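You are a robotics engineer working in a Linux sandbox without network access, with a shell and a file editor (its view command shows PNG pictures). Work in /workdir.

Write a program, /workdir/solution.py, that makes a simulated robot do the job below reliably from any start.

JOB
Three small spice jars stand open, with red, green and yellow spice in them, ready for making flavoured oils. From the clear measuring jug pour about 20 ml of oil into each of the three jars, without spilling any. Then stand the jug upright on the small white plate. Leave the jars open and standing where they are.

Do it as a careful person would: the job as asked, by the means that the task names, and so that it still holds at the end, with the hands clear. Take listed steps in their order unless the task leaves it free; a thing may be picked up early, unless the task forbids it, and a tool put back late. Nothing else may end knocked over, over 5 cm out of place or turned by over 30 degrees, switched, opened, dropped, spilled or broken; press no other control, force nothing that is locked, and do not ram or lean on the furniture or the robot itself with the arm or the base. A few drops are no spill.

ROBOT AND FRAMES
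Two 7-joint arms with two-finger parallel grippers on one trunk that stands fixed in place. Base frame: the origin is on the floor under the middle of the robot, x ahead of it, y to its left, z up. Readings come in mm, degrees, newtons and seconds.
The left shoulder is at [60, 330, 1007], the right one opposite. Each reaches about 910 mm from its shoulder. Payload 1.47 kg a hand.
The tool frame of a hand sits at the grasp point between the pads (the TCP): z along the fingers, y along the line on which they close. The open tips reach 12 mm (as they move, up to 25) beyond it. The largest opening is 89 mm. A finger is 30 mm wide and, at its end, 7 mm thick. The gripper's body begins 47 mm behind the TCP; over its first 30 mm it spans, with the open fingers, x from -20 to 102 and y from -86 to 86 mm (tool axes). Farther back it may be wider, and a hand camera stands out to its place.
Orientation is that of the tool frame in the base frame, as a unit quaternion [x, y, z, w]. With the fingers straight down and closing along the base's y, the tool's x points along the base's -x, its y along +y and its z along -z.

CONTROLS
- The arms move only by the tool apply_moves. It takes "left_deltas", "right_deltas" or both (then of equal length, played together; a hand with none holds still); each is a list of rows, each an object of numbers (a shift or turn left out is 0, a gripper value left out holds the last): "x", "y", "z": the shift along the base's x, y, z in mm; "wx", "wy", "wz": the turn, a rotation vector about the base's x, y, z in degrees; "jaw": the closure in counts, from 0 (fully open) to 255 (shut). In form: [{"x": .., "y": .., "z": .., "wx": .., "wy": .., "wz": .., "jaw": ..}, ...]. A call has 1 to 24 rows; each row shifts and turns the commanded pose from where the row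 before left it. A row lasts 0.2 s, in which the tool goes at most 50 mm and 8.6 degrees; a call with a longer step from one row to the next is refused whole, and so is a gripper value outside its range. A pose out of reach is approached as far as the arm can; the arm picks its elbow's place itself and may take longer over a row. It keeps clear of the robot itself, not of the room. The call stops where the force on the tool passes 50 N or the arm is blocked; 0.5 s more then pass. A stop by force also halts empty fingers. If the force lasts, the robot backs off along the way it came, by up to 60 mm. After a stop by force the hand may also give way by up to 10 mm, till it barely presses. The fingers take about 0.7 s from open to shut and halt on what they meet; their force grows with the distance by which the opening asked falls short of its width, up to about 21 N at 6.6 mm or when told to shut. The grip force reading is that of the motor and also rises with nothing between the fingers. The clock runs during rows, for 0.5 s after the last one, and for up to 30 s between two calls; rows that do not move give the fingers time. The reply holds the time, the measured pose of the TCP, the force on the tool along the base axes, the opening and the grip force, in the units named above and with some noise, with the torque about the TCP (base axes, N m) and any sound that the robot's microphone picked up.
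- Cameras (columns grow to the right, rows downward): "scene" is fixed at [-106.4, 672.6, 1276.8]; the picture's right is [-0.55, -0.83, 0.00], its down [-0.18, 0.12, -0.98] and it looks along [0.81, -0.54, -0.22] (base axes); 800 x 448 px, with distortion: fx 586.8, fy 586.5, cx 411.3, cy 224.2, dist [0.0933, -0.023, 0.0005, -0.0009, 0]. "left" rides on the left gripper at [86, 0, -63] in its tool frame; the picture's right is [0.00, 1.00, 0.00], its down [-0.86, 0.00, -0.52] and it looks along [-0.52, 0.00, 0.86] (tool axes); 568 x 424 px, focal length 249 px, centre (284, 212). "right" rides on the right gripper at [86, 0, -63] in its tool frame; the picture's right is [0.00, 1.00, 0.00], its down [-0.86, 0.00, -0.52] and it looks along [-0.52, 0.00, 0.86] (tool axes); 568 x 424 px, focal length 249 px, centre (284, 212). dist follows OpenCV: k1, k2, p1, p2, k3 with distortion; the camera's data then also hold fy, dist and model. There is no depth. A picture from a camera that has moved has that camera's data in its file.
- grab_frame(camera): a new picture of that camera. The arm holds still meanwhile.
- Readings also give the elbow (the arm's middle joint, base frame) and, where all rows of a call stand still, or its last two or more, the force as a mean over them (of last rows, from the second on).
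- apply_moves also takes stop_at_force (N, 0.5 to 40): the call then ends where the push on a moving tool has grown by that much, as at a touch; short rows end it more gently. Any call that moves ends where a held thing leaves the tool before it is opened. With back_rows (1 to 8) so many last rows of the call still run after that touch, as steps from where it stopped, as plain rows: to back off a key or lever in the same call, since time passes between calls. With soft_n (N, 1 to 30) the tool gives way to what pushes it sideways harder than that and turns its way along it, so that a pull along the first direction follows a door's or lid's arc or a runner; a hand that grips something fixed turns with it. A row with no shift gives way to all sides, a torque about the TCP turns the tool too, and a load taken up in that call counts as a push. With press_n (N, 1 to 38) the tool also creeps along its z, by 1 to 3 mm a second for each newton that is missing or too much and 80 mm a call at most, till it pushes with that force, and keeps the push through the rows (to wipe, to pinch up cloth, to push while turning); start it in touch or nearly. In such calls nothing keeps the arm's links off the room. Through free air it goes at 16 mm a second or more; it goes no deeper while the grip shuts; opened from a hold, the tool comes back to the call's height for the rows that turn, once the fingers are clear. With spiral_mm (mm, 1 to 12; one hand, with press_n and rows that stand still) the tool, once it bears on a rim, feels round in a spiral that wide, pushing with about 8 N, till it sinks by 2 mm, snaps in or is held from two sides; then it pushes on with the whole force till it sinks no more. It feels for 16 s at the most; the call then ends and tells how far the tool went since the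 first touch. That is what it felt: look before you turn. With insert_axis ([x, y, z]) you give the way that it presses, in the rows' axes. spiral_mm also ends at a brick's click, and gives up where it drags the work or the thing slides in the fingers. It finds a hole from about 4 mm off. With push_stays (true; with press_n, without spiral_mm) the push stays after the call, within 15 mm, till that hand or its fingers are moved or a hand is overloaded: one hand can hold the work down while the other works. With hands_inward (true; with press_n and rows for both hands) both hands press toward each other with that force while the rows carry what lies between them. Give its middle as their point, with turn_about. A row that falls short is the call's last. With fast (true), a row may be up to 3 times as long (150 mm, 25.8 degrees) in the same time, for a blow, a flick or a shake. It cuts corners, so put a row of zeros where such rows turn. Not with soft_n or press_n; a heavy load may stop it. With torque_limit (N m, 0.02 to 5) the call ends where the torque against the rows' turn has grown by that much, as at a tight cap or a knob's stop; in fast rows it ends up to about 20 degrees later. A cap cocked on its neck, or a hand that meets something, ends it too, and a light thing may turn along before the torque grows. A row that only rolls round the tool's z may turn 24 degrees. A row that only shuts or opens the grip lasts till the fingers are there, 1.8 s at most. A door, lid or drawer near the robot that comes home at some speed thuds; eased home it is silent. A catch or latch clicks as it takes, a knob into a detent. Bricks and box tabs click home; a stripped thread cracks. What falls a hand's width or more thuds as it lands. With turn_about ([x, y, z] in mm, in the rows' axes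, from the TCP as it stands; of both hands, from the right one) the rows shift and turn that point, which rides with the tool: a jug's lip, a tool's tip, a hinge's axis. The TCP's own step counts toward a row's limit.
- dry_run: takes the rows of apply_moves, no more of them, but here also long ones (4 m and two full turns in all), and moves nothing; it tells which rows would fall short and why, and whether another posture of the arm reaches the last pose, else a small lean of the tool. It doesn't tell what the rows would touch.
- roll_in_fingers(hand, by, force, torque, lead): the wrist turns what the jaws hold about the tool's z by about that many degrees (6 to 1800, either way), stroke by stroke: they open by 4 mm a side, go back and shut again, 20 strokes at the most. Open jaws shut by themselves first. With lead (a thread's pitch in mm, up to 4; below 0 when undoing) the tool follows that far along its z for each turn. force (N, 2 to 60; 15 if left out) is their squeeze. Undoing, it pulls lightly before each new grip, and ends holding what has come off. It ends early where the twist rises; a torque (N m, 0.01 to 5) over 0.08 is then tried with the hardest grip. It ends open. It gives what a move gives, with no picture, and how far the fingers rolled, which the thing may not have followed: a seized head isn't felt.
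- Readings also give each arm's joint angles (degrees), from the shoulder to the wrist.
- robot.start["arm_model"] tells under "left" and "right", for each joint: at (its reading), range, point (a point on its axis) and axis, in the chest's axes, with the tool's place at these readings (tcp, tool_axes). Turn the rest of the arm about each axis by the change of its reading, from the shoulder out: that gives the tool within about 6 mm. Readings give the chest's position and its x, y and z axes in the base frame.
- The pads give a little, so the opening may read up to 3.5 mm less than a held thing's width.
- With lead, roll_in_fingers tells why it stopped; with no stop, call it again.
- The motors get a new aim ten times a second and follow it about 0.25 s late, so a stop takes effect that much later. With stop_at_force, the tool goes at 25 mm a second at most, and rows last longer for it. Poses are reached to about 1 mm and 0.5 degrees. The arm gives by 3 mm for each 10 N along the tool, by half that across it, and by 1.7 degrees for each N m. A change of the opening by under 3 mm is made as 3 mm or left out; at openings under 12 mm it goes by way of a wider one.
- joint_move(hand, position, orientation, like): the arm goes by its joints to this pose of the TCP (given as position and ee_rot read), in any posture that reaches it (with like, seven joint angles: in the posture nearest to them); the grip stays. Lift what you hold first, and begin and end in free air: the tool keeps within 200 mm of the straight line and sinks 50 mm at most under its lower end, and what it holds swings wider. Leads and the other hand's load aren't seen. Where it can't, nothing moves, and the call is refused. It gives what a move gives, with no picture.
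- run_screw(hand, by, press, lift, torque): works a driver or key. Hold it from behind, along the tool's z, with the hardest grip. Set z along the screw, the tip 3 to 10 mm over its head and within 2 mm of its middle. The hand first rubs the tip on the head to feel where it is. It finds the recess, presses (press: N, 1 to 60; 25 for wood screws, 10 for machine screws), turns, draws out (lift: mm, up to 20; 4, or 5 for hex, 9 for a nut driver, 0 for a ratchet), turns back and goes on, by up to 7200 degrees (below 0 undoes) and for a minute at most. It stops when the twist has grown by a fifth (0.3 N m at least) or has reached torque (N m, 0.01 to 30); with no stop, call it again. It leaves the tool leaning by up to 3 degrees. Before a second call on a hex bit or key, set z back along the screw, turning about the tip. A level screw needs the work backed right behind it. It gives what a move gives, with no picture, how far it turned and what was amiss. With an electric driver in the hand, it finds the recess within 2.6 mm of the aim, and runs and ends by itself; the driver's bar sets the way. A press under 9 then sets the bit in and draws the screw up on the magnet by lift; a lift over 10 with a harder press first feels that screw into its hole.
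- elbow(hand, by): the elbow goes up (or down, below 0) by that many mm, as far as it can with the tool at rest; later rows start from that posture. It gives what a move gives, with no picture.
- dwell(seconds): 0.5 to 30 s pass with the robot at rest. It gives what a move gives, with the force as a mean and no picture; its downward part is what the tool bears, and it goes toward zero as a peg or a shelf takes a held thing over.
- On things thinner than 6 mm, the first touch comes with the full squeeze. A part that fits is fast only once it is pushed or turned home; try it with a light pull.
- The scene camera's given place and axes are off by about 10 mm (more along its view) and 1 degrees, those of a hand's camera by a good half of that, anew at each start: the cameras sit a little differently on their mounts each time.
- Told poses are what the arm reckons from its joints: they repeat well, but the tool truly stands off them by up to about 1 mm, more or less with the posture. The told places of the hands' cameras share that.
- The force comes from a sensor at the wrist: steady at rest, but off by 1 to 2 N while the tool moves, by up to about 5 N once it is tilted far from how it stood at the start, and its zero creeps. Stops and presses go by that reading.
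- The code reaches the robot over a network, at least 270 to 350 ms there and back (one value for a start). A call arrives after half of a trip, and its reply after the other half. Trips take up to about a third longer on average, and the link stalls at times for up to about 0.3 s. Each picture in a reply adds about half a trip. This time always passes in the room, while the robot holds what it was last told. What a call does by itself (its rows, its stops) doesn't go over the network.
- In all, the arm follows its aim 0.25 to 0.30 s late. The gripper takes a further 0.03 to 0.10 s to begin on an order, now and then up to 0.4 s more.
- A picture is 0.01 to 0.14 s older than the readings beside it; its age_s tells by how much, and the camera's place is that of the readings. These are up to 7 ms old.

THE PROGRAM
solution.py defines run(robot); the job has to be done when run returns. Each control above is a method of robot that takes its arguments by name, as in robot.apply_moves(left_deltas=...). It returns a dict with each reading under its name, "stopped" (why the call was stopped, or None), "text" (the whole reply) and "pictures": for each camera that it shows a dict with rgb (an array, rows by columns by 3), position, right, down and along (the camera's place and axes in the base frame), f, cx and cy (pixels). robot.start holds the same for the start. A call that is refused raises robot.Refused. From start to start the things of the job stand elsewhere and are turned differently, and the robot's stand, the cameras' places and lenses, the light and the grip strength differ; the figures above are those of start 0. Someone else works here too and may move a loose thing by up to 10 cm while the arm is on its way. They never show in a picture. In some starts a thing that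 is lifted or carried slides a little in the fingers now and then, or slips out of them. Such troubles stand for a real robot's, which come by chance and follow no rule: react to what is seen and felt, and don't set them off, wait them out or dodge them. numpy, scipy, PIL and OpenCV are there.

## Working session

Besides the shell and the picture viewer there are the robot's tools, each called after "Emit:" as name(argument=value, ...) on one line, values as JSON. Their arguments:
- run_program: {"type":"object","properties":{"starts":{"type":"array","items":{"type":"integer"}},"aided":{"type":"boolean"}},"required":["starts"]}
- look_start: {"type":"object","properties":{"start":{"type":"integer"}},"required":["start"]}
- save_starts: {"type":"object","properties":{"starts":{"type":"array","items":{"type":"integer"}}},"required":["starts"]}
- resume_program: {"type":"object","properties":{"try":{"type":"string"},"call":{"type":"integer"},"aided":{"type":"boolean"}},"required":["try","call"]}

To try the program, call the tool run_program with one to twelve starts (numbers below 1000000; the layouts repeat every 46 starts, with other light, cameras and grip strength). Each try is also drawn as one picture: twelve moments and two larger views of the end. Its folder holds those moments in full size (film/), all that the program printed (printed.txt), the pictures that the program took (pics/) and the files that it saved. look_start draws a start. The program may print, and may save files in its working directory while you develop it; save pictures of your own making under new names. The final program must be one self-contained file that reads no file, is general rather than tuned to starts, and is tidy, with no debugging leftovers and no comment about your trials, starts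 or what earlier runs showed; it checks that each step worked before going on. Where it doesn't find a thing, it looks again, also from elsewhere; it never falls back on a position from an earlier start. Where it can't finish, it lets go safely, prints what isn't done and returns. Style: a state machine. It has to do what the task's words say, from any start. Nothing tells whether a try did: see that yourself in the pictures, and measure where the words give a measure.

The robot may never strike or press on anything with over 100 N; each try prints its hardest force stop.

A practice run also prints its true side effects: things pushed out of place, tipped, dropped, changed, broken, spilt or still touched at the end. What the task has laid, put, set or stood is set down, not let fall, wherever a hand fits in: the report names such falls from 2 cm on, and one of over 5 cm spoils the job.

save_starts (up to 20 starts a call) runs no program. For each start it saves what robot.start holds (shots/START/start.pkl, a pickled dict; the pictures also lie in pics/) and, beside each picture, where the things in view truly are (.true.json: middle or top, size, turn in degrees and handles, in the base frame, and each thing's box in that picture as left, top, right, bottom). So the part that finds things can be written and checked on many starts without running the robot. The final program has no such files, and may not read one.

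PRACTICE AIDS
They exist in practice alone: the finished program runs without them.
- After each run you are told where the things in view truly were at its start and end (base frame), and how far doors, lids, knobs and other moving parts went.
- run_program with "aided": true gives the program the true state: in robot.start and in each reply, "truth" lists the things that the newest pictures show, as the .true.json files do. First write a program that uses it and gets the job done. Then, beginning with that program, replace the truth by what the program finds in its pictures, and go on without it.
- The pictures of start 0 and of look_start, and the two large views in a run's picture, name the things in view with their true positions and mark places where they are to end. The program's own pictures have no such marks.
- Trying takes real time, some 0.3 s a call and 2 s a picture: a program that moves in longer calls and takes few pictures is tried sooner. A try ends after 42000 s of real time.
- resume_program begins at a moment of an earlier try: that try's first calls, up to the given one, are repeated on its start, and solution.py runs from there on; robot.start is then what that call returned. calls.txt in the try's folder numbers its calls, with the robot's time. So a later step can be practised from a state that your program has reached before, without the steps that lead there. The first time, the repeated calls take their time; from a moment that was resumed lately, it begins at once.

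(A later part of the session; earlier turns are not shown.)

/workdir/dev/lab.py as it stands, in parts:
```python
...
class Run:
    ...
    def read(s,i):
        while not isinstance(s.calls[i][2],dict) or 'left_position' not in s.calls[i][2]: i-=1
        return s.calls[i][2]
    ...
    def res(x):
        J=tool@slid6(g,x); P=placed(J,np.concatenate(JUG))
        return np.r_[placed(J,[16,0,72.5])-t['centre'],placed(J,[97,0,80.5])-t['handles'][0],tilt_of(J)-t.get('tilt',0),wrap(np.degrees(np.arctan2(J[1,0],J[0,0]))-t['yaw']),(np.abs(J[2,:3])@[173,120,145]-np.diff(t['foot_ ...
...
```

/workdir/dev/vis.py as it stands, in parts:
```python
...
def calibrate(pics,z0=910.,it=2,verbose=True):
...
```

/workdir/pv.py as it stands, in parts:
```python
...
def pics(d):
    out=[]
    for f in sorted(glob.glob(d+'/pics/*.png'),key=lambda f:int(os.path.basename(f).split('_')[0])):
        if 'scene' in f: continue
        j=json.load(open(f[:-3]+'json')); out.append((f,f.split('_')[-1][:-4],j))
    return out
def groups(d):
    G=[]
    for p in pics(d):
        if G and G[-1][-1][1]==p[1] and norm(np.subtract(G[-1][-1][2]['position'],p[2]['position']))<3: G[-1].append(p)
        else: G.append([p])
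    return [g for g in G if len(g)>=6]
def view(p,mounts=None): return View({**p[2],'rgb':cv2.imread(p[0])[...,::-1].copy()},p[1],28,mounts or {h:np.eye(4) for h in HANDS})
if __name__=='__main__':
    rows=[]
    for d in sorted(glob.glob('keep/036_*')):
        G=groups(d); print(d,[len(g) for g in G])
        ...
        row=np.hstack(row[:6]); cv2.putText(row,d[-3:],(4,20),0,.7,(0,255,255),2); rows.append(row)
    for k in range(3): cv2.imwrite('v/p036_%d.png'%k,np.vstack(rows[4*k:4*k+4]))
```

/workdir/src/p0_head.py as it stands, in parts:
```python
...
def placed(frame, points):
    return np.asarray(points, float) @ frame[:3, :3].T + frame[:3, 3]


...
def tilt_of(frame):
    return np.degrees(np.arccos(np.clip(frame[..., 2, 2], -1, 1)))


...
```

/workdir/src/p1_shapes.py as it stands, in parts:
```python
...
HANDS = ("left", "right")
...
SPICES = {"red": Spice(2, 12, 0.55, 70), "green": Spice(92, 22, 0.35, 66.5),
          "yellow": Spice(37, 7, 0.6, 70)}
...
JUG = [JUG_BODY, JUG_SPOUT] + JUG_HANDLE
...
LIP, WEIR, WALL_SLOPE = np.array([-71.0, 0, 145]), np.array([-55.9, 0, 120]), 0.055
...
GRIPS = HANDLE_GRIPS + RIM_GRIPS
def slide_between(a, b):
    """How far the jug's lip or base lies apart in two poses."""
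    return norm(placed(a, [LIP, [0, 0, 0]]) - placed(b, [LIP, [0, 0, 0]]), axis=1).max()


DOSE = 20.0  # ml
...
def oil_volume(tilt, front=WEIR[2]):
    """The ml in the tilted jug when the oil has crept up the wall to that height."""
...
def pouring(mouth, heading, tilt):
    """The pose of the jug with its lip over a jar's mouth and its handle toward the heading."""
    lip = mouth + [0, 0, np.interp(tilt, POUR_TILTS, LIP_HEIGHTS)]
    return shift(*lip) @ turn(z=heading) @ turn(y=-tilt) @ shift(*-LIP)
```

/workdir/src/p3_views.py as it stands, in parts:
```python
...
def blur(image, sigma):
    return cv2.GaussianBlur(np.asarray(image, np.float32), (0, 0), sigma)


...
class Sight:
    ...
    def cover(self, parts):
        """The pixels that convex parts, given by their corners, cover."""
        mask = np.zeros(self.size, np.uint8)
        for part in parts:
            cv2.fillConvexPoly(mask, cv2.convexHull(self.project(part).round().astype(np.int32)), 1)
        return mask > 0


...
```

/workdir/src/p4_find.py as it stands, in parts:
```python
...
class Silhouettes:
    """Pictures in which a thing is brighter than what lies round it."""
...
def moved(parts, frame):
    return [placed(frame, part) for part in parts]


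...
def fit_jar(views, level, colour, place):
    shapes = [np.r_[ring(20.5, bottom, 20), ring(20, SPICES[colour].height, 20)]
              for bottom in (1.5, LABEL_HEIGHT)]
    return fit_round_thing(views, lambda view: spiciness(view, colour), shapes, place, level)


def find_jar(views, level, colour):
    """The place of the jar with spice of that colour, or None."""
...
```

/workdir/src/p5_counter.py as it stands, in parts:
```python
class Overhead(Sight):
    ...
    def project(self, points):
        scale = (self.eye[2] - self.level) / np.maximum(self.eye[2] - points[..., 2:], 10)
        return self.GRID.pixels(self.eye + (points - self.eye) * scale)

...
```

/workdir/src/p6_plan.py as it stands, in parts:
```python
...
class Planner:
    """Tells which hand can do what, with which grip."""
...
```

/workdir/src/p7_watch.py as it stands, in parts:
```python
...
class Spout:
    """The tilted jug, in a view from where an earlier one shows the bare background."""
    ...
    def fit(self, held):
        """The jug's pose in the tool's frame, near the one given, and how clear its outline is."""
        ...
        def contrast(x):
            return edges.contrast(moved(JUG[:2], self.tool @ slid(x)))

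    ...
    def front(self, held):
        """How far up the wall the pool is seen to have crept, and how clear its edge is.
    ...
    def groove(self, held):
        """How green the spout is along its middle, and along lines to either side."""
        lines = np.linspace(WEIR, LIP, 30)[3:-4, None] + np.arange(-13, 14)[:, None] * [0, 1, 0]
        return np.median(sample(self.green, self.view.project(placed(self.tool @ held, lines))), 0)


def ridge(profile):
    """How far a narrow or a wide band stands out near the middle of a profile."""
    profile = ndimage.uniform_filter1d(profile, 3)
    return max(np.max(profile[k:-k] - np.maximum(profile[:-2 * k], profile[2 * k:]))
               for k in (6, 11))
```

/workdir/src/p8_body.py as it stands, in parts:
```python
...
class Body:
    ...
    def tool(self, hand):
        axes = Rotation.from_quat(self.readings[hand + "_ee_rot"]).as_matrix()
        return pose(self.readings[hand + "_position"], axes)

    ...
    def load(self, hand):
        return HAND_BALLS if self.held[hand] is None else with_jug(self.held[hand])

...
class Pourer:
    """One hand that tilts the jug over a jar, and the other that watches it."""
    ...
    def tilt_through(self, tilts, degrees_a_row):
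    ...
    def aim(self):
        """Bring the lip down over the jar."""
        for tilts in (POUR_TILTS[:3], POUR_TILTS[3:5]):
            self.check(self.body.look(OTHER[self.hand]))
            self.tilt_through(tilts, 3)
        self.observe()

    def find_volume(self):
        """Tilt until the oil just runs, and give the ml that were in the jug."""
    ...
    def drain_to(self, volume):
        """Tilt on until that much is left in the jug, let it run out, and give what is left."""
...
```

View /workdir/v/p036_0.png

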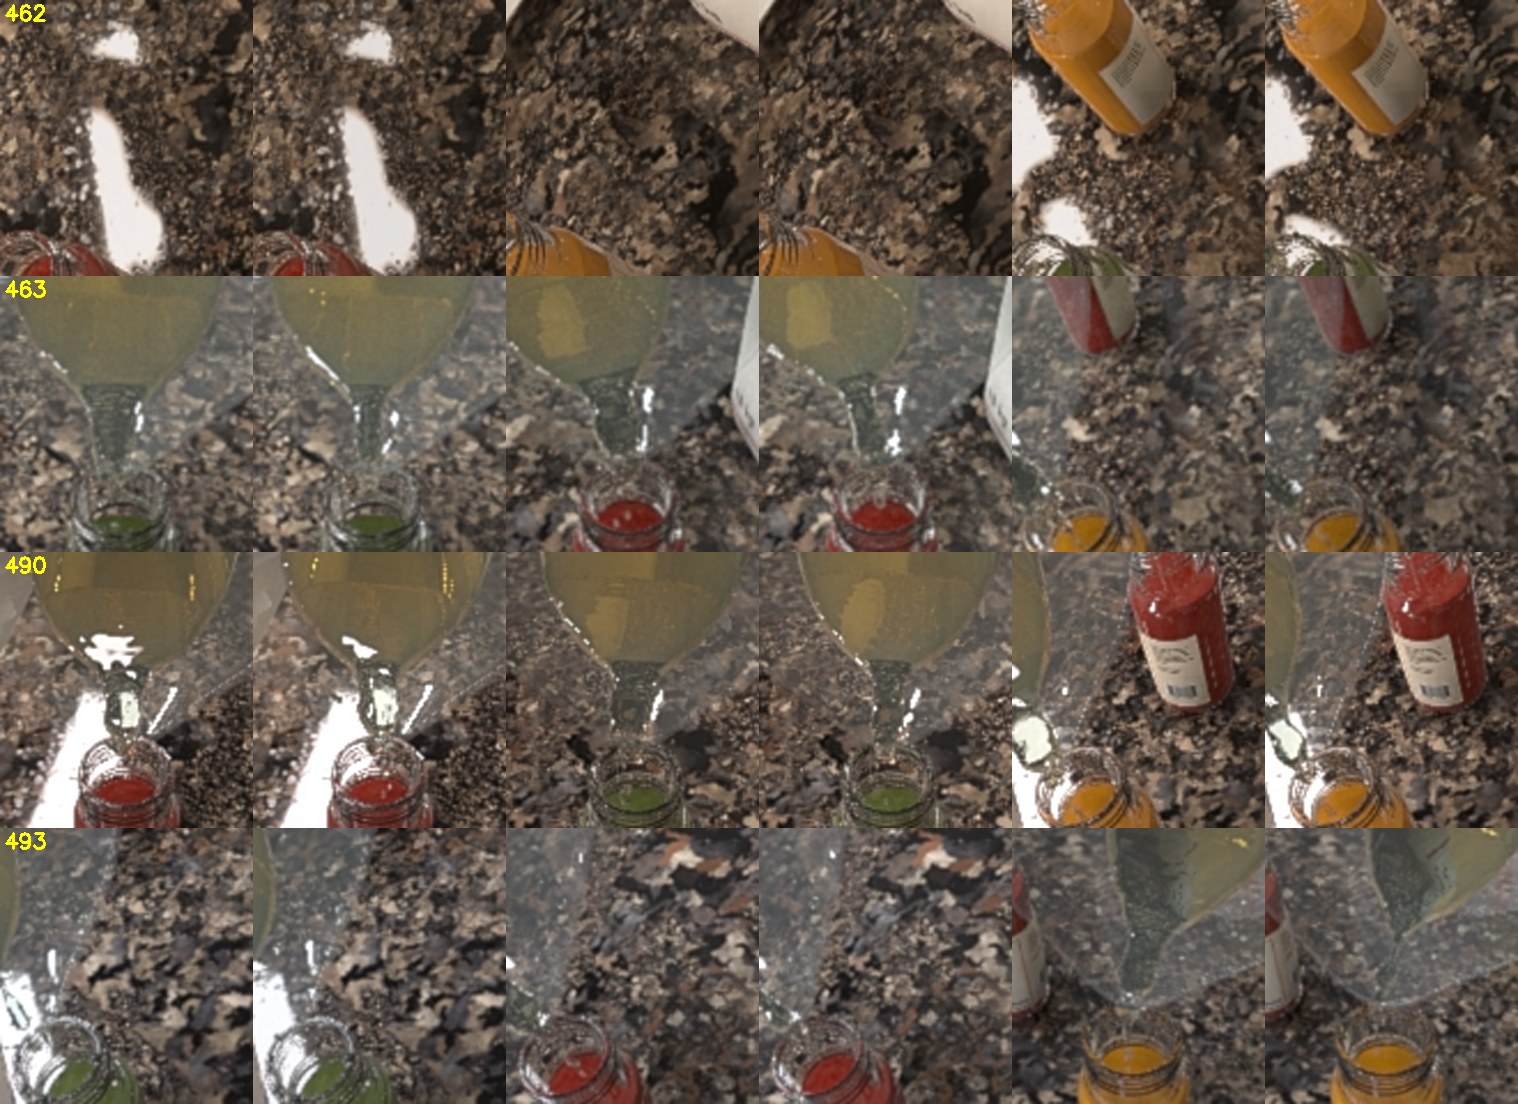

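```bash
cd /workdir && cat > pv2.py <<'E'
from pv import *
def crop(p,w=110,h=130,k=2.2,up=0):
    j=p[2]; im=cv2.imread(p[0]); roll=np.degrees(np.arctan2(j['right'][2],-j['down'][2]))
    M=cv2.getRotationMatrix2D((284,212),roll,1); im=cv2.warpAffine(im,M,(568,424),flags=cv2.INTER_CUBIC)
    c=(284,132-up); return cv2.resize(im[max(0,c[1]-h//2):c[1]+h//2,c[0]-w//2:c[0]+w//2],None,fx=k,fy=k,interpolation=cv2.INTER_CUBIC)
if __name__=='__main__':
    rows=[]
    for d in sorted(glob.glob('keep/036_*')):
        row=np.hstack([crop(p) for g in groups(d) for p in (g[-5],g[-3])]); cv2.putText(row,d[-3:],(4,20),0,.7,(0,255,255),2); rows.append(row)
    for k in range(3): cv2.imwrite('v/p036_%d.png'%k,np.vstack(rows[4*k:4*k+4]))
    g=groups('keep/036_start502')[0]; C=[crop(p,130,170,2,20) for p in g[2:]]
    cv2.imwrite('v/p502.png',np.vstack([np.hstack(C[:6]),np.hstack(C[6:12])]))
E
python3 pv2.py
```

```text
(no output)
```

View /workdir/v/p502.png

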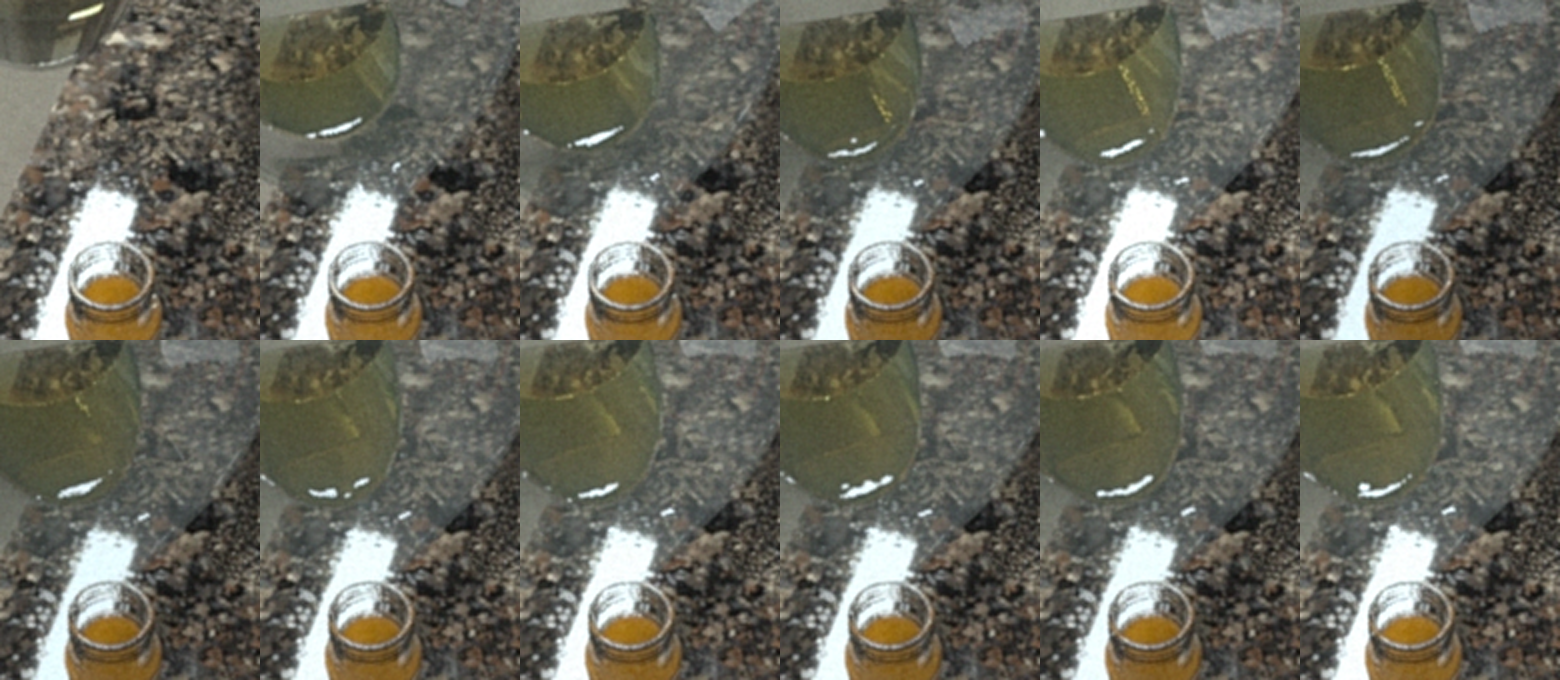

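View /workdir/v/p036_0.png

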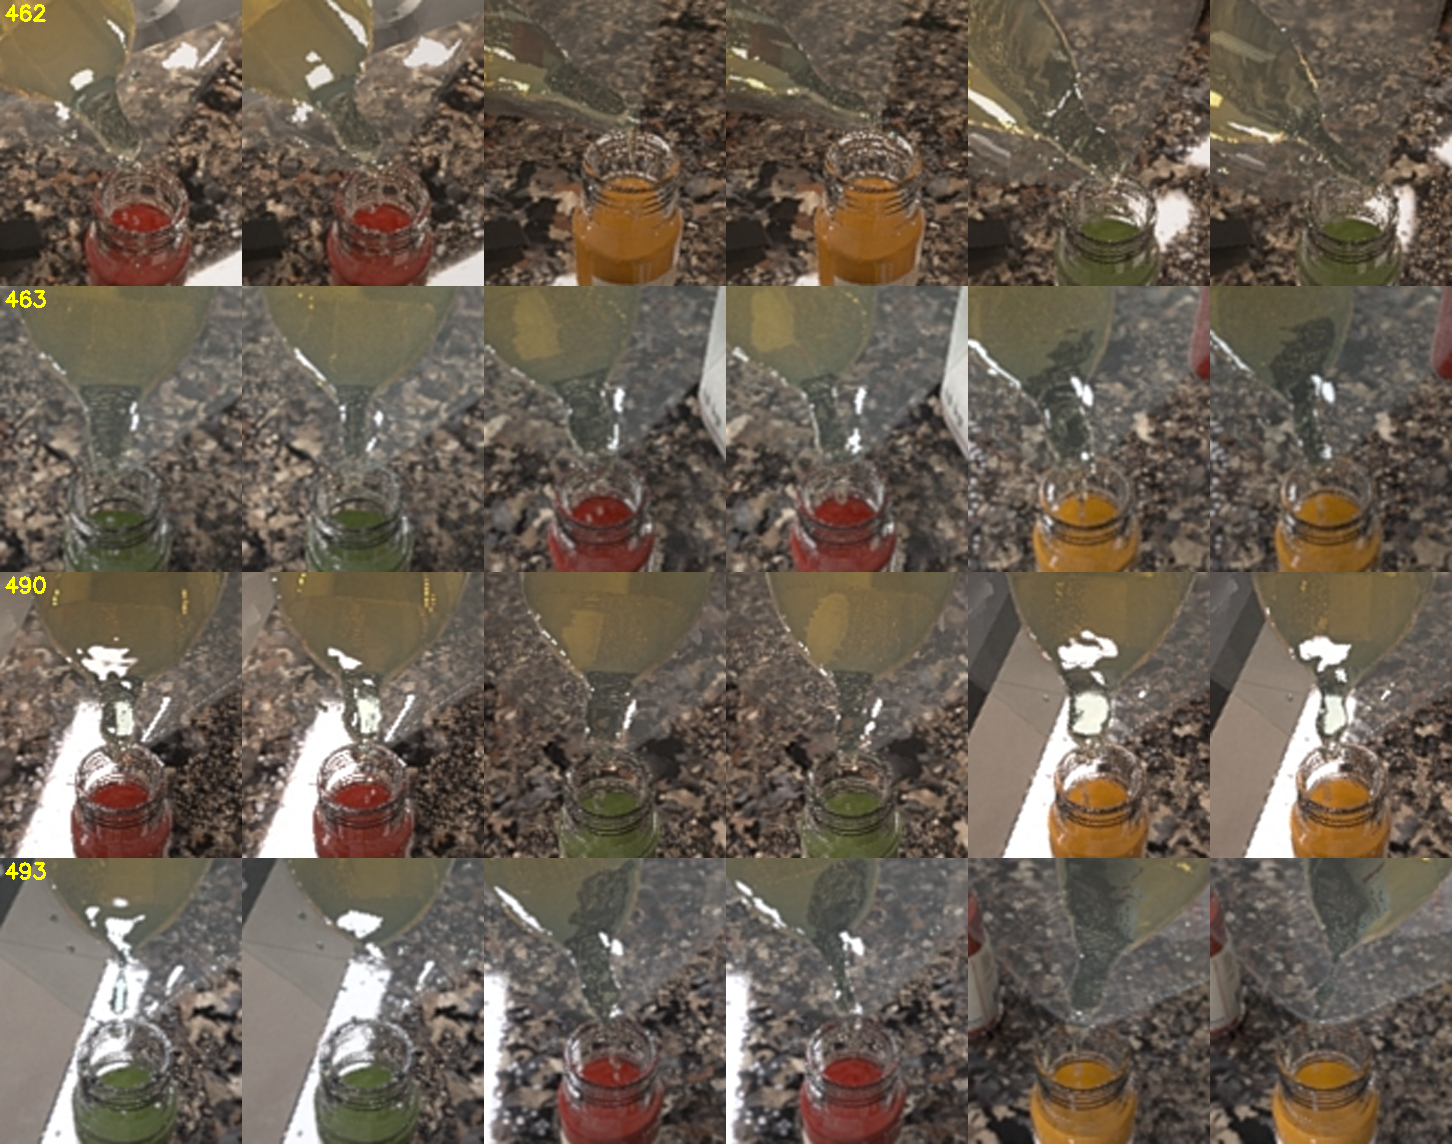

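View /workdir/v/p036_1.png

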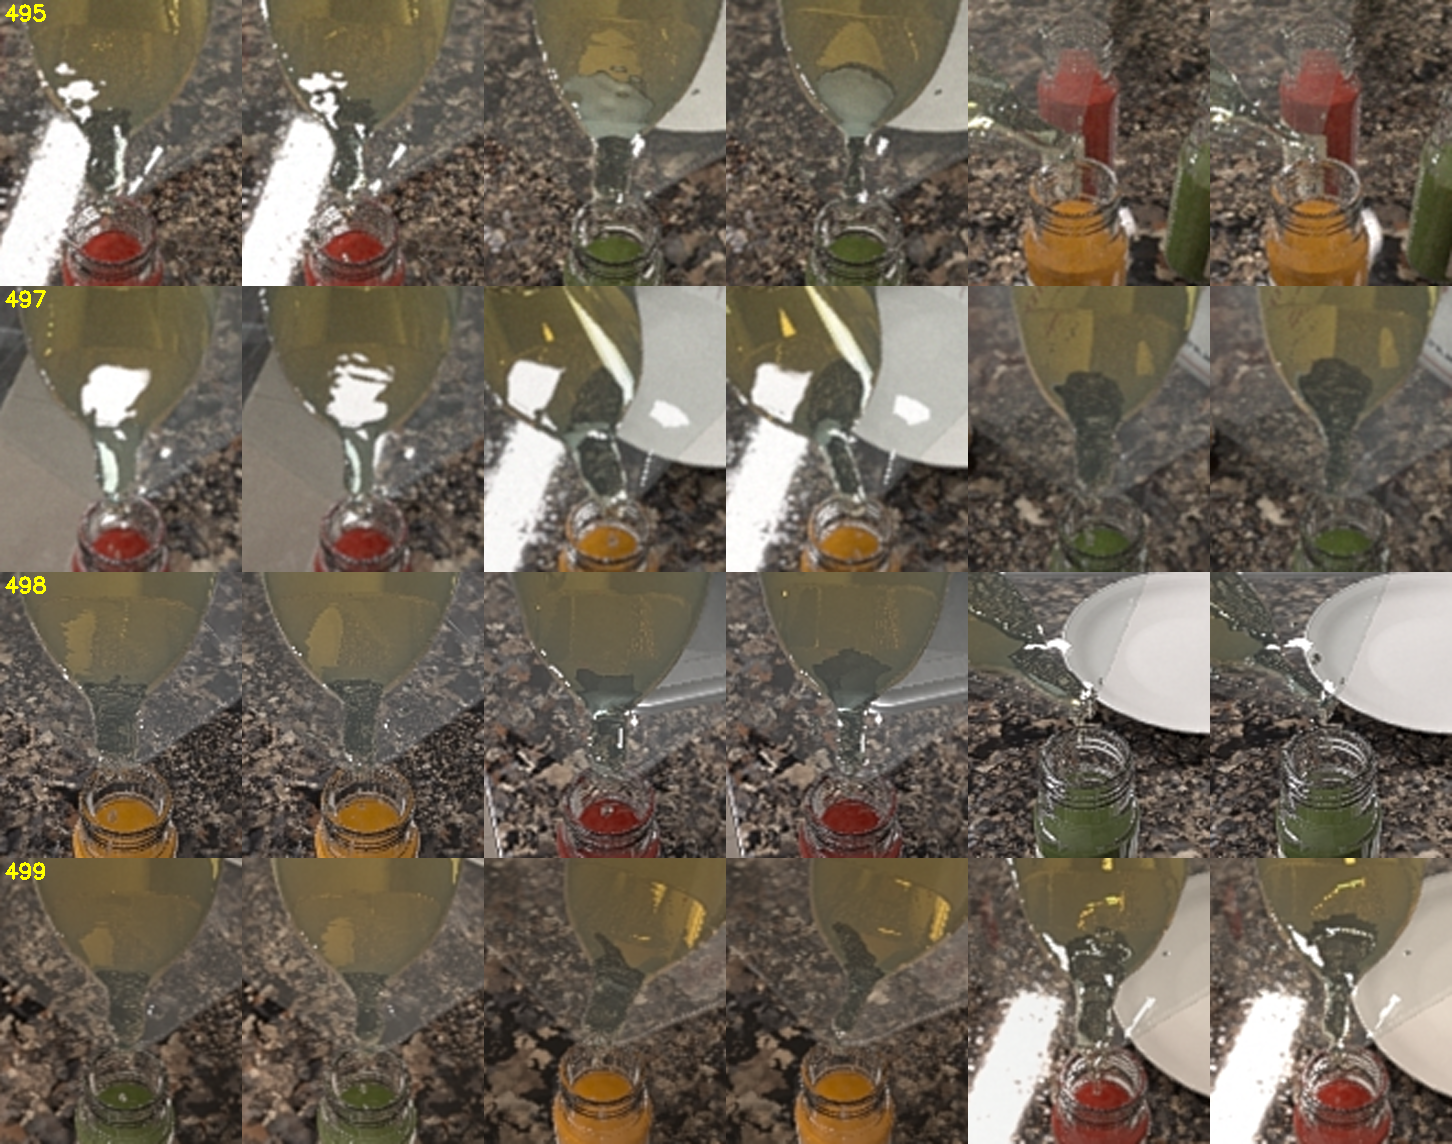

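View /workdir/v/p036_2.png

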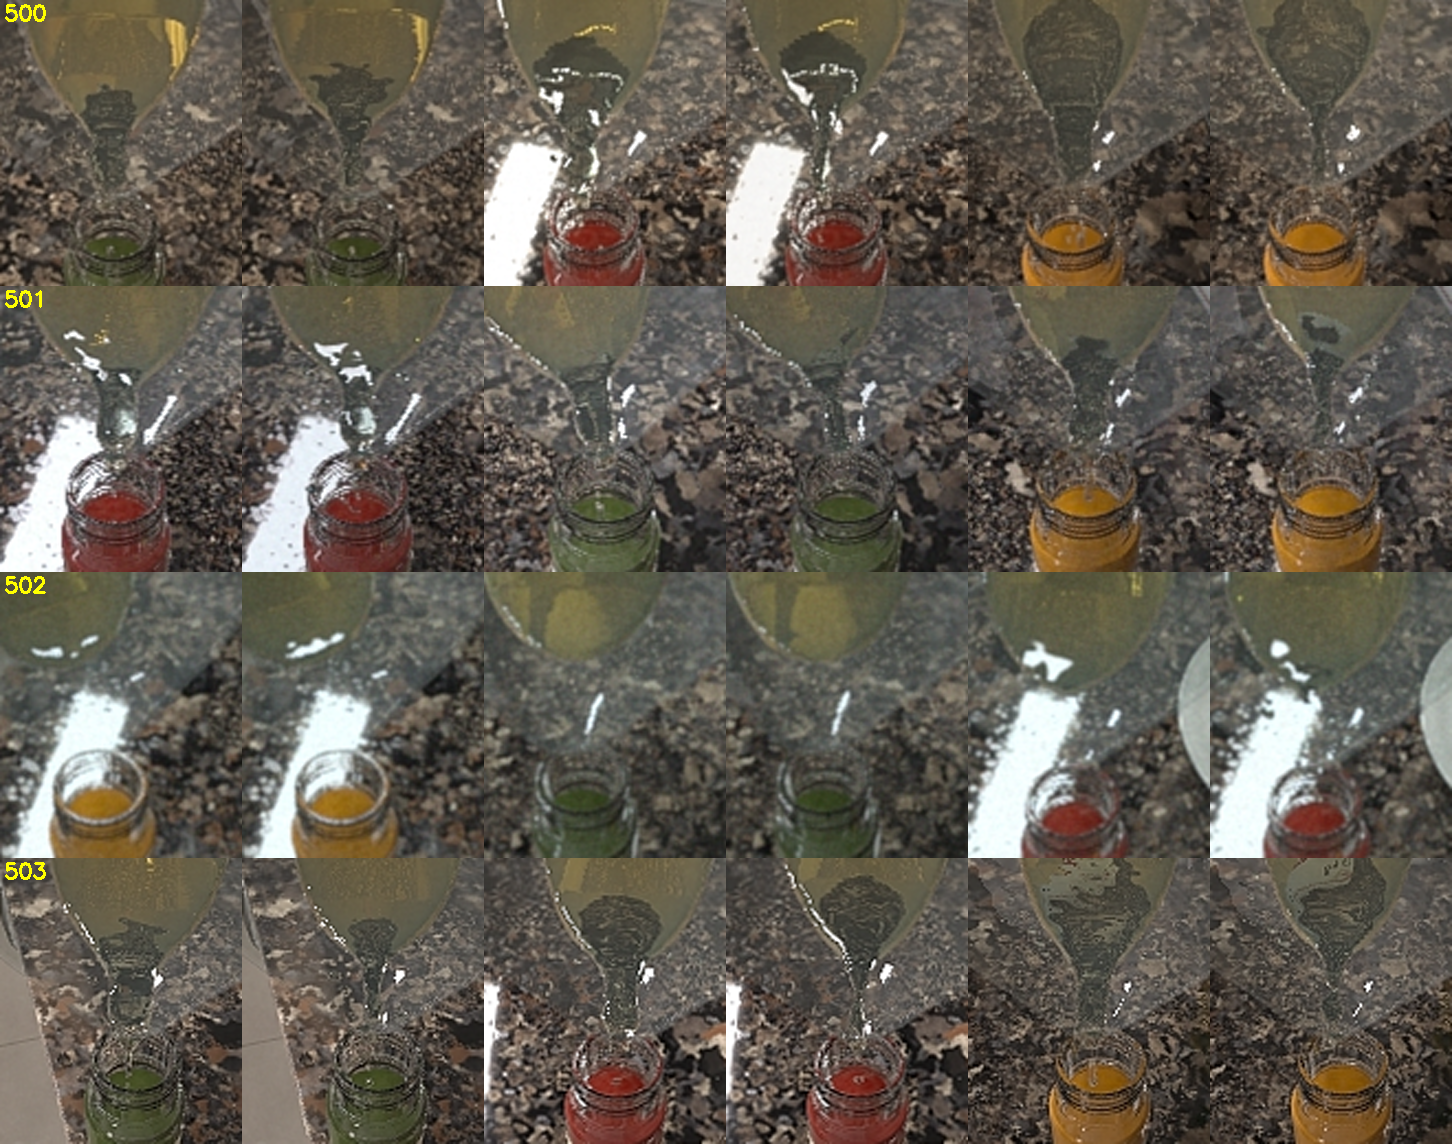

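```bash
cd /workdir; cat dev/dbg.py; cat dev/miss.py; cat bench.py
```

```text
import pickle as _pk, traceback as _tb, time as _tm
class _Rec:
    def __init__(s, r): s.r=r; s.start=r.start; s.Refused=r.Refused; s.log=[('start',{},s.slim(r.start))]
    def slim(s,o): return {**o,'wall':_tm.time(),'pictures':{c:{k:v for k,v in p.items() if k!='rgb'} for c,p in (o.get('pictures') or {}).items()}}
    def __getattr__(s,n):
        def f(**k):
            try: o=getattr(s.r,n)(**k)
            except s.r.Refused as e: s.log.append((n,k,str(e))); raise
            s.log.append((n,k,s.slim(o))); return o
        return f
_N=[]
def _wrap(cls,name,fn):
    old=getattr(cls,name)
    def new(*a,**k):
        try: r=old(*a,**k)
        except Exception as e: _N.append((name,len(_R.log)-1,_R.log[-1][2].get('time') if isinstance(_R.log[-1][2],dict) else None,dict(error=repr(e)))); raise
        _N.append((name,len(_R.log)-1,_J.body.readings['time'],fn(r,*a))); return r
    setattr(cls,name,new)
def _state(r,j):
    R=j.room
    return dict(next=r.name,todo=list(j.todo),holder=j.holder,grip=j.grip and [g is j.grip for g in GRIPS].index(True),volume=j.volume,mounts=dict(j.body.mounts),
        **(dict(level=R.level,jars=dict(R.jars),plate=R.plate,jug=R.jug) if R else {}))
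for _s in State:
    if _s.name!='DONE': _wrap(Job,_s.name.lower(),_state)
_wrap(Spout,'fit',lambda r,s,h:dict(held=h,fitted=r[0],contrast=r[1],tool=s.tool))
_ridge=ridge
def ridge(p):
    r=_ridge(p); _N.append(('rivulet',0,0,dict(r=r))); return r
_wrap(Pourer,'observe',lambda r,p:dict(asked=p.asked,tilt=p.tilt,front=p.front,running=p.has_run,mouth=p.mouth,heading=p.heading,hand=p.hand,held=p.body.held[p.hand]))
_sj=shows_jug
def shows_jug(v,jug):
    r=_sj(v,jug); _N.append(('shows_jug',len(_R.log)-1,0,dict(r=r,jug=jug))); return r
_wrap(Job,'check_plate',lambda r,j,v:{})
def run(robot):
    global _R,_J
    _R=_Rec(robot); _J=Job(_R); t=_tm.process_time()
    try: _J.run()
    except Exception: print(_tb.format_exc()[-700:])
    finally: _pk.dump((_R.log,_N),open('rec.pkl','wb'))
    print('calls',len(_R.log),'t',_J.body.readings['time'],'cpu',round(_tm.process_time()-t),'left ml',_J.volume and round(_J.volume))

_pi=Pourer.__init__; _T={(-124.4, -903.6, 1449.7): 0, (631.4, 746.4, 1560.8): 1, (119.5, 983.2, 1792.8): 2, (262.1, 799.6, 1575.5): 1, (210.7, 628.7, 1824.3): 0}
def _init(s,body,hand,mouth,heading,*a):
    p=body.robot.start['pictures']['scene']['position']
    if any(norm(np.subtract(p,k))<.5 and v==3-len(_J.todo) for k,v in _T.items()):
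        mouth=mouth+turn(z=heading)[:3,0]*42; print('MISS next')
    _pi(s,body,hand,mouth,heading,*a)
Pourer.__init__=_init
exec(open('dev/lab.py').read())
B=[]
for d in sorted(sum([glob.glob('runs/'+a+'_*') for a in sys.argv[1:]],[])):
    R=Run(d); H=holders(R); O=observations(R)
    for o in O:
        h,g,_=H[o['i']]; x=true_held(R,o['i'],h,g)
        if x is None: continue
        jar=min(R.truth(o['i'],'spice jar'),key=lambda t:norm(t['centre'][:2]-o['mouth'][:2]))
        B.append(dict(run=d,i=o['i'],bg=o['bg'],h=h,g=g,x=x,tool=o['tool'],held=o['held'],fitted=o['fitted'],c=o['contrast'],mouth=o['mouth'],jar=np.array(jar['centre'][:2]),heading=o['heading'],tilt=o['tilt'],front=o['front'],running=o['running']))
pickle.dump(B,open('v/bench.pkl','wb')); print(len(B))
for key in sorted({(b['run'],b['bg']) for b in B}):
    P=[b for b in B if (b['run'],b['bg'])==key][-6:]
    E=np.array([placed(turn(z=-b['heading']),placed(b['tool']@slid6(b['g'],b['x']),LIP)-b['mouth']) for b in P]); b=P[0]
    print(key[0][14:],b['h'][0],b['g'],'lip',np.median(E,0).round().astype(int),'sd',E[:,1].std().round(1),'x',np.median([b['x'] for b in P],0)[[1,2,3,5]].round().astype(int),'jar',placed(turn(z=-b['heading']),[*(b['mouth'][:2]-b['jar']),0])[:2].round().astype(int))
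```

```bash
cd /workdir && cat > replay.py <<'E'
"""rebuild the pours of clean runs from their pictures -> v/rp_<run>.pkl"""
from pv import *
def setup(d):
    P=pics(d); mounts={h:np.eye(4) for h in HANDS}
    V=[view(p,mounts) for p in P[:13]]
    for v in V[:2]: v.opening=88.8
    level=calibrate(V,900.); jars={c:find_jar(V,level,c) for c in SPICES}
    out=[]
    for g in groups(d):
        vs=[view(p,mounts) for p in g]; bg=vs[0]
        c=min(jars,key=lambda c:norm(bg.project(np.r_[jars[c],level+10])-bg.centre))
        mouth=np.r_[(jars[c]+fit_jar([bg],level,c,jars[c])[0])/2,level+100]
        best=[]
        for hd in Planner.HEADINGS:
            for gi in (0,1):
                held=GRIPS[gi].held; tool=pouring(mouth,hd,62)@inv(held)
                try: s=Spout(vs[3],bg,tool,held)
                except Exception: continue
                e=Silhouettes([s.view],[s.glass],[s.clear],3.5)
                hand=bg.cover(moved(Spout.HAND,tool)); diff=np.abs(blur(vs[3].gray,2)-blur(bg.gray,2))
                best.append((e.contrast(moved(JUG[:2],tool@held))+0.002*(diff[hand].mean() if hand.any() else 0),hd,gi))
        best.sort(reverse=True)
        fits=[]
        for _,hd,gi in best[:6]:
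            held=GRIPS[gi].held; tool=pouring(mouth,hd,62)@inv(held); f,cn=Spout(vs[3],bg,tool,held).fit(held); fits.append((cn-0.003*slide_between(f,held)+_*.3,hd,gi))
        _,hd,gi=max(fits)
        out.append(dict(colour=c,mouth=mouth,heading=hd,grip=gi,pics=g,mounts=mounts,level=level))
    return out
if __name__=='__main__':
    for d in sys.argv[1:]:
        o=setup(d); pickle.dump(o,open('v/rp_%s.pkl'%os.path.basename(d),'wb')); print(d,[(p['colour'],p['heading'],p['grip']) for p in o],flush=True)
E
export OMP_NUM_THREADS=1 OPENBLAS_NUM_THREADS=1; nproc; time (ls -d keep/036_* | xargs -n 3 -P 4 python3 replay.py 2>&1 | grep -v -i warn | sort)
```

```text
1
  ret = um.true_divide(
  ret = um.true_divide(
  ret = um.true_divide(
  ret = um.true_divide(
  return _methods._mean(a, axis=axis, dtype=dtype,
  return _methods._mean(a, axis=axis, dtype=dtype,
  return _methods._mean(a, axis=axis, dtype=dtype,
  return _methods._mean(a, axis=axis, dtype=dtype,
keep/036_start462 [('red', np.float64(0.0), 1), ('yellow', np.float64(0.0), 1), ('green', np.float64(0.0), 1)]
keep/036_start463 [('green', np.float64(75.0), 1), ('red', np.float64(90.0), 0), ('yellow', np.float64(105.0), 0)]
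keep/036_start490 [('red', np.float64(0.0), 1), ('green', np.float64(75.0), 1), ('yellow', np.float64(105.0), 0)]
keep/036_start493 [('green', np.float64(105.0), 1), ('red', np.float64(105.0), 0), ('yellow', np.float64(30.0), 1)]
keep/036_start495 [('red', np.float64(105.0), 1), ('green', np.float64(90.0), 0), ('yellow', np.float64(0.0), 1)]
keep/036_start497 [('red', np.float64(105.0), 1), ('yellow', np.float64(120.0), 1), ('green', np.float64(75.0), 1)]
keep/036_start498 [('yellow', np.float64(60.0), 1), ('red', np.float64(75.0), 1), ('green', np.float64(135.0), 1)]
keep/036_start499 [('green', np.float64(60.0), 0), ('yellow', np.float64(15.0), 0), ('red', np.float64(120.0), 1)]
keep/036_start500 [('green', np.float64(45.0), 0), ('red', np.float64(105.0), 1), ('yellow', np.float64(60.0), 1)]
keep/036_start501 [('red', np.float64(0.0), 1), ('green', np.float64(75.0), 1), ('yellow', np.float64(75.0), 0)]
keep/036_start502 [('yellow', np.float64(120.0), 1), ('green', np.float64(75.0), 1), ('red', np.float64(0.0), 1)]
keep/036_start503 [('green', np.float64(75.0), 1), ('red', np.float64(90.0), 1), ('yellow', np.float64(60.0), 1)]
real	2m33.747s
user	4m44.566s
sys	0m3.547s
```

```bash
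cd /workdir && python3 - <<'E'
s=open('replay.py').read()
s=s.replace("        best.sort(reverse=True)","        best=sorted([b for b in best if np.isfinite(b[0])],reverse=True)")
s=s.replace("_,hd,gi=max(fits)","_,hd,gi=max(f for f in fits if np.isfinite(f[0]))")
open('replay.py','w').write(s)
E
export OMP_NUM_THREADS=1 OPENBLAS_NUM_THREADS=1; (for n in 462 490 495 501 502; do echo keep/036_start$n; done | xargs -n 3 -P 2 python3 -W ignore replay.py 2>&1 | sort)
cat > replay2.py <<'E'
"""run the Pourer's own logic on saved pictures with an ideal arm"""
from pv import *
import pv
class Out(Exception): pass
class FakeBody:
    def __init__(s,p):
        s.p=p; s.k=1; s.held={'left':GRIPS[p['grip']].held,'right':None}; s.way_out={}; s.T=pouring(p['mouth'],p['heading'],0)@inv(s.held['left'])
    def tool(s,h): return s.T
    def move(s,h,goals,*a): s.T=goals[-1]
    def wait(s,t): pass
    def look(s,h):
        if s.k>=len(s.p['pics']): raise Out
        s.k+=1; return view(s.p['pics'][s.k-1],s.p['mounts'])
def replay(name):
    PP=pickle.load(open('v/rp_%s.pkl'%name,'rb')); volume=None; res=[]
    for n,p in enumerate(PP):
        b=FakeBody(p); P=Pourer(b,'left',p['mouth'],p['heading'],view(p['pics'][0],p['mounts']),lambda v:None); log=[]; N=len(p['pics'])
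        def observe():
            v,held=b.look('right'),b.held['left']; sp=Spout(v,P.background,b.T,held); f,c=sp.fit(held); tool=b.T
            if norm(placed(f,LIP)-placed(held,LIP))>2: b.held['left']=held=f; P.tilt_through([P.asked],3)
            (P.front,edge),gr=sp.front(held),sp.groove(held); P.sees_front=edge>.1
            dry=np.median(P.dry_grooves[-4:] or [gr],axis=0); r=ridge(gr-dry)
            if not P.has_run: P.dry_grooves.append(gr); P.has_run=(n==0 and b.k==N-6) or (n>0 and b.k>=N-4)
            log.append(dict(k=b.k-1,tool=tool,held=held,fitted=f,c=c,tilt=tilt_of(tool@held),front=P.front,edge=edge,r=r))
        P.observe=observe
        try:
            P.aim(); keep=(volume or P.find_volume())-DOSE; volume=P.drain_to(keep)
        except Out: volume=oil_volume(P.tilt)
        p['log']=log; res.append(p)
        print(name[-3:],n,p['colour'][0],int(p['heading']),'V %.0f'%volume,'c %.2f'%np.median([l['c'] for l in log]),' '.join('%.1f:%.0f/%.0f/%.0f'%(l['tilt'],l['front'],100*l['edge'],1000*l['r']) for l in log[-13 if n==0 else -5:(-3 if n==0 else None)]),flush=True)
    pickle.dump(res,open('v/rq_%s.pkl'%name,'wb'))
if __name__=='__main__':
    for a in sys.argv[1:]: replay(os.path.basename(a))
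E
ls -d keep/036_* | xargs -n 6 -P 2 python3 -W ignore replay2.py 2>&1 | sort
```

```text
keep/036_start462 [('red', np.float64(180.0), 1), ('yellow', np.float64(180.0), 1), ('green', np.float64(180.0), 1)]
keep/036_start490 [('red', np.float64(105.0), 1), ('green', np.float64(75.0), 1), ('yellow', np.float64(105.0), 0)]
keep/036_start495 [('red', np.float64(105.0), 1), ('green', np.float64(90.0), 0), ('yellow', np.float64(180.0), 1)]
keep/036_start501 [('red', np.float64(105.0), 0), ('green', np.float64(75.0), 1), ('yellow', np.float64(75.0), 0)]
keep/036_start502 [('yellow', np.float64(120.0), 1), ('green', np.float64(75.0), 1), ('red', np.float64(105.0), 1)]
462 0 r 180 V 154 c 0.16 63.1:98/30/2 63.8:101/31/2 64.5:107/30/2 64.7:108/30/1 65.1:108/32/3 65.4:105/28/4 65.9:102/24/3 66.4:104/22/6 67.3:111/20/44 67.8:111/21/49
462 1 y 180 V 134 c 0.14 69.0:118/10/30 69.5:120/12/34 69.5:122/16/38 69.5:123/13/38 69.5:109/11/36
462 2 g 180 V 114 c 0.15 71.0:124/15/14 71.5:124/18/32 71.3:122/17/36 71.2:116/24/22 71.2:113/21/8
463 0 g 75 V 129 c 0.24 65.2:98/27/3 65.9:104/28/10 66.4:103/28/4 66.8:106/27/2 67.2:110/27/4 67.5:111/29/10 67.9:112/23/4 68.2:112/21/16 69.4:116/21/34 69.9:121/18/36
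463 1 r 90 V 109 c 0.18 71.2:118/19/41 71.7:115/20/31 71.7:113/24/36 71.7:111/23/32 71.7:111/26/32
463 2 y 105 V 89 c 0.24 73.1:115/16/49 73.6:112/15/52 73.6:113/16/52 73.6:114/20/50 73.6:114/21/30
490 0 r 105 V 154 c 0.23 63.4:100/21/4 64.0:104/19/0 64.4:104/20/2 64.9:106/20/1 65.2:107/20/1 65.6:110/21/5 65.9:112/20/1 66.3:113/20/2 67.3:118/21/18 67.8:116/15/40
490 1 g 75 V 134 c 0.27 69.0:115/20/48 69.5:114/20/43 69.5:113/24/46 69.5:112/25/30 69.5:113/24/40
490 2 y 105 V 114 c 0.22 70.7:116/16/25 71.2:115/16/29 71.2:115/16/28 71.2:113/18/35 71.2:112/18/29
493 0 g 105 V 81 c 0.23 70.0:111/18/2 70.4:113/16/4 70.7:115/16/10 71.1:116/19/18 71.4:114/19/16 71.8:114/19/13 72.1:114/18/12 72.5:114/20/18 73.9:117/21/7 74.4:120/20/3
493 1 r 105 V 61 c 0.24 76.1:119/20/48 76.6:118/20/41 76.6:117/22/37 76.6:117/24/24 76.6:115/23/5
493 2 y 30 V 41 c 0.22 78.5:125/19/44 79.0:126/19/48 79.0:122/19/27 79.0:122/18/15 79.0:119/20/12
495 0 r 105 V 125 c 0.23 65.8:105/21/4 66.2:102/21/5 66.8:105/19/3 67.2:109/21/2 67.6:110/20/7 68.1:111/17/3 68.2:112/20/5 68.6:116/19/5 69.7:115/18/42 70.2:115/17/51
495 1 g 90 V 105 c 0.26 71.5:118/16/38 72.0:115/17/37 72.1:112/18/34 72.0:112/18/30 72.1:110/16/12
495 2 y 180 V 85 c 0.17 73.5:121/18/25 74.0:124/17/30 74.0:115/19/2 74.0:115/21/5 74.0:118/20/4
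497 0 r 105 V 152 c 0.32 63.8:103/22/4 64.2:105/18/1 64.6:108/21/5 65.0:111/16/1 65.3:109/22/4 65.7:112/22/3 66.0:113/19/2 66.4:116/16/5 67.4:117/18/42 67.9:90/11/49
497 1 y 120 V 132 c 0.32 69.1:116/14/44 69.6:116/14/41 69.6:114/14/46 69.6:114/15/49 69.6:113/13/46
497 2 g 75 V 112 c 0.23 71.0:116/19/5 71.7:113/17/20 71.6:112/15/4 71.5:106/16/1 71.4:108/16/2
498 0 y 60 V 140 c 0.25 63.6:96/26/2 64.4:97/28/1 65.2:101/29/1 65.8:103/29/1 66.2:105/28/2 66.6:107/26/2 67.0:108/27/4 67.3:109/23/5 68.4:111/25/37 68.9:113/20/40
498 1 r 75 V 120 c 0.22 70.1:117/17/48 70.6:117/19/47 70.6:115/20/51 70.6:112/22/46 70.6:111/19/20
498 2 g 135 V 100 c 0.24 72.0:119/12/51 72.5:112/14/53 72.5:111/15/50 72.5:115/14/58 72.5:113/18/8
499 0 g 60 V 124 c 0.29 65.9:101/26/2 66.5:105/27/1 66.9:106/28/0 67.2:107/28/1 67.6:108/27/1 67.9:110/28/2 68.3:112/25/2 68.6:113/25/3 69.8:116/24/29 70.3:118/22/39
499 1 y 15 V 104 c 0.31 71.6:116/18/38 72.1:116/20/42 72.1:114/22/41 72.1:113/21/42 72.1:113/24/18
499 2 r 120 V 84 c 0.21 73.6:111/5/43 74.1:112/6/46 74.1:113/13/6 74.1:110/12/8 74.1:110/13/6
500 0 g 45 V 102 c 0.30 66.3:92/34/1 67.4:94/32/2 68.4:99/31/2 69.0:104/29/3 69.5:106/30/3 69.8:108/25/4 70.2:107/25/7 70.5:110/27/6 71.8:114/23/48 72.3:114/21/39
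500 1 r 105 V 82 c 0.33 73.8:119/14/56 74.3:118/17/49 74.3:116/19/43 74.3:115/19/36 74.3:114/20/24
500 2 y 60 V 62 c 0.38 75.9:118/14/49 76.4:115/16/37 76.4:114/18/29 76.4:113/18/-0 76.4:112/17/-2
501 0 r 105 V 114 c 0.20 67.0:106/16/1 67.3:105/18/3 67.7:105/20/3 68.1:107/19/1 68.5:112/21/5 68.8:116/17/12 69.2:119/19/5 69.6:115/20/9 70.8:115/20/40 71.2:118/15/47
501 1 g 75 V 94 c 0.23 72.6:118/24/47 73.1:117/20/40 73.1:114/22/48 73.1:114/23/45 73.1:113/26/23
501 2 y 75 V 74 c 0.21 74.7:120/21/34 75.2:116/16/42 75.2:114/21/39 75.2:114/22/41 75.2:114/19/2
502 0 y 120 V 170 c 0.23 58.0:60/9/0 60.0:58/11/6 63.0:87/12/14 64.3:91/15/-0 65.5:94/17/28 66.1:94/18/20 66.6:98/18/7
502 1 g 75 V 150 c 0.25 67.7:100/25/9 68.1:101/23/3 68.1:100/25/3 68.1:102/25/5 68.1:101/23/4
502 2 r 105 V 130 c 0.20 69.3:111/16/1 69.8:107/14/0 69.8:113/19/4 69.8:103/15/27 69.8:112/17/6
503 0 g 75 V 101 c 0.27 67.8:102/28/2 68.4:105/28/3 68.8:105/26/1 69.2:108/26/4 69.5:107/28/2 69.9:112/28/2 70.2:113/25/8 70.6:113/25/12 71.9:116/23/33 72.4:117/20/38
503 1 r 90 V 81 c 0.28 73.8:117/20/52 74.3:115/18/52 74.3:114/18/42 74.3:111/17/37 74.3:112/20/3
503 2 y 60 V 61 c 0.29 76.0:120/18/43 76.5:117/19/37 76.5:113/20/28 76.5:112/21/-4 76.5:112/19/3
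```

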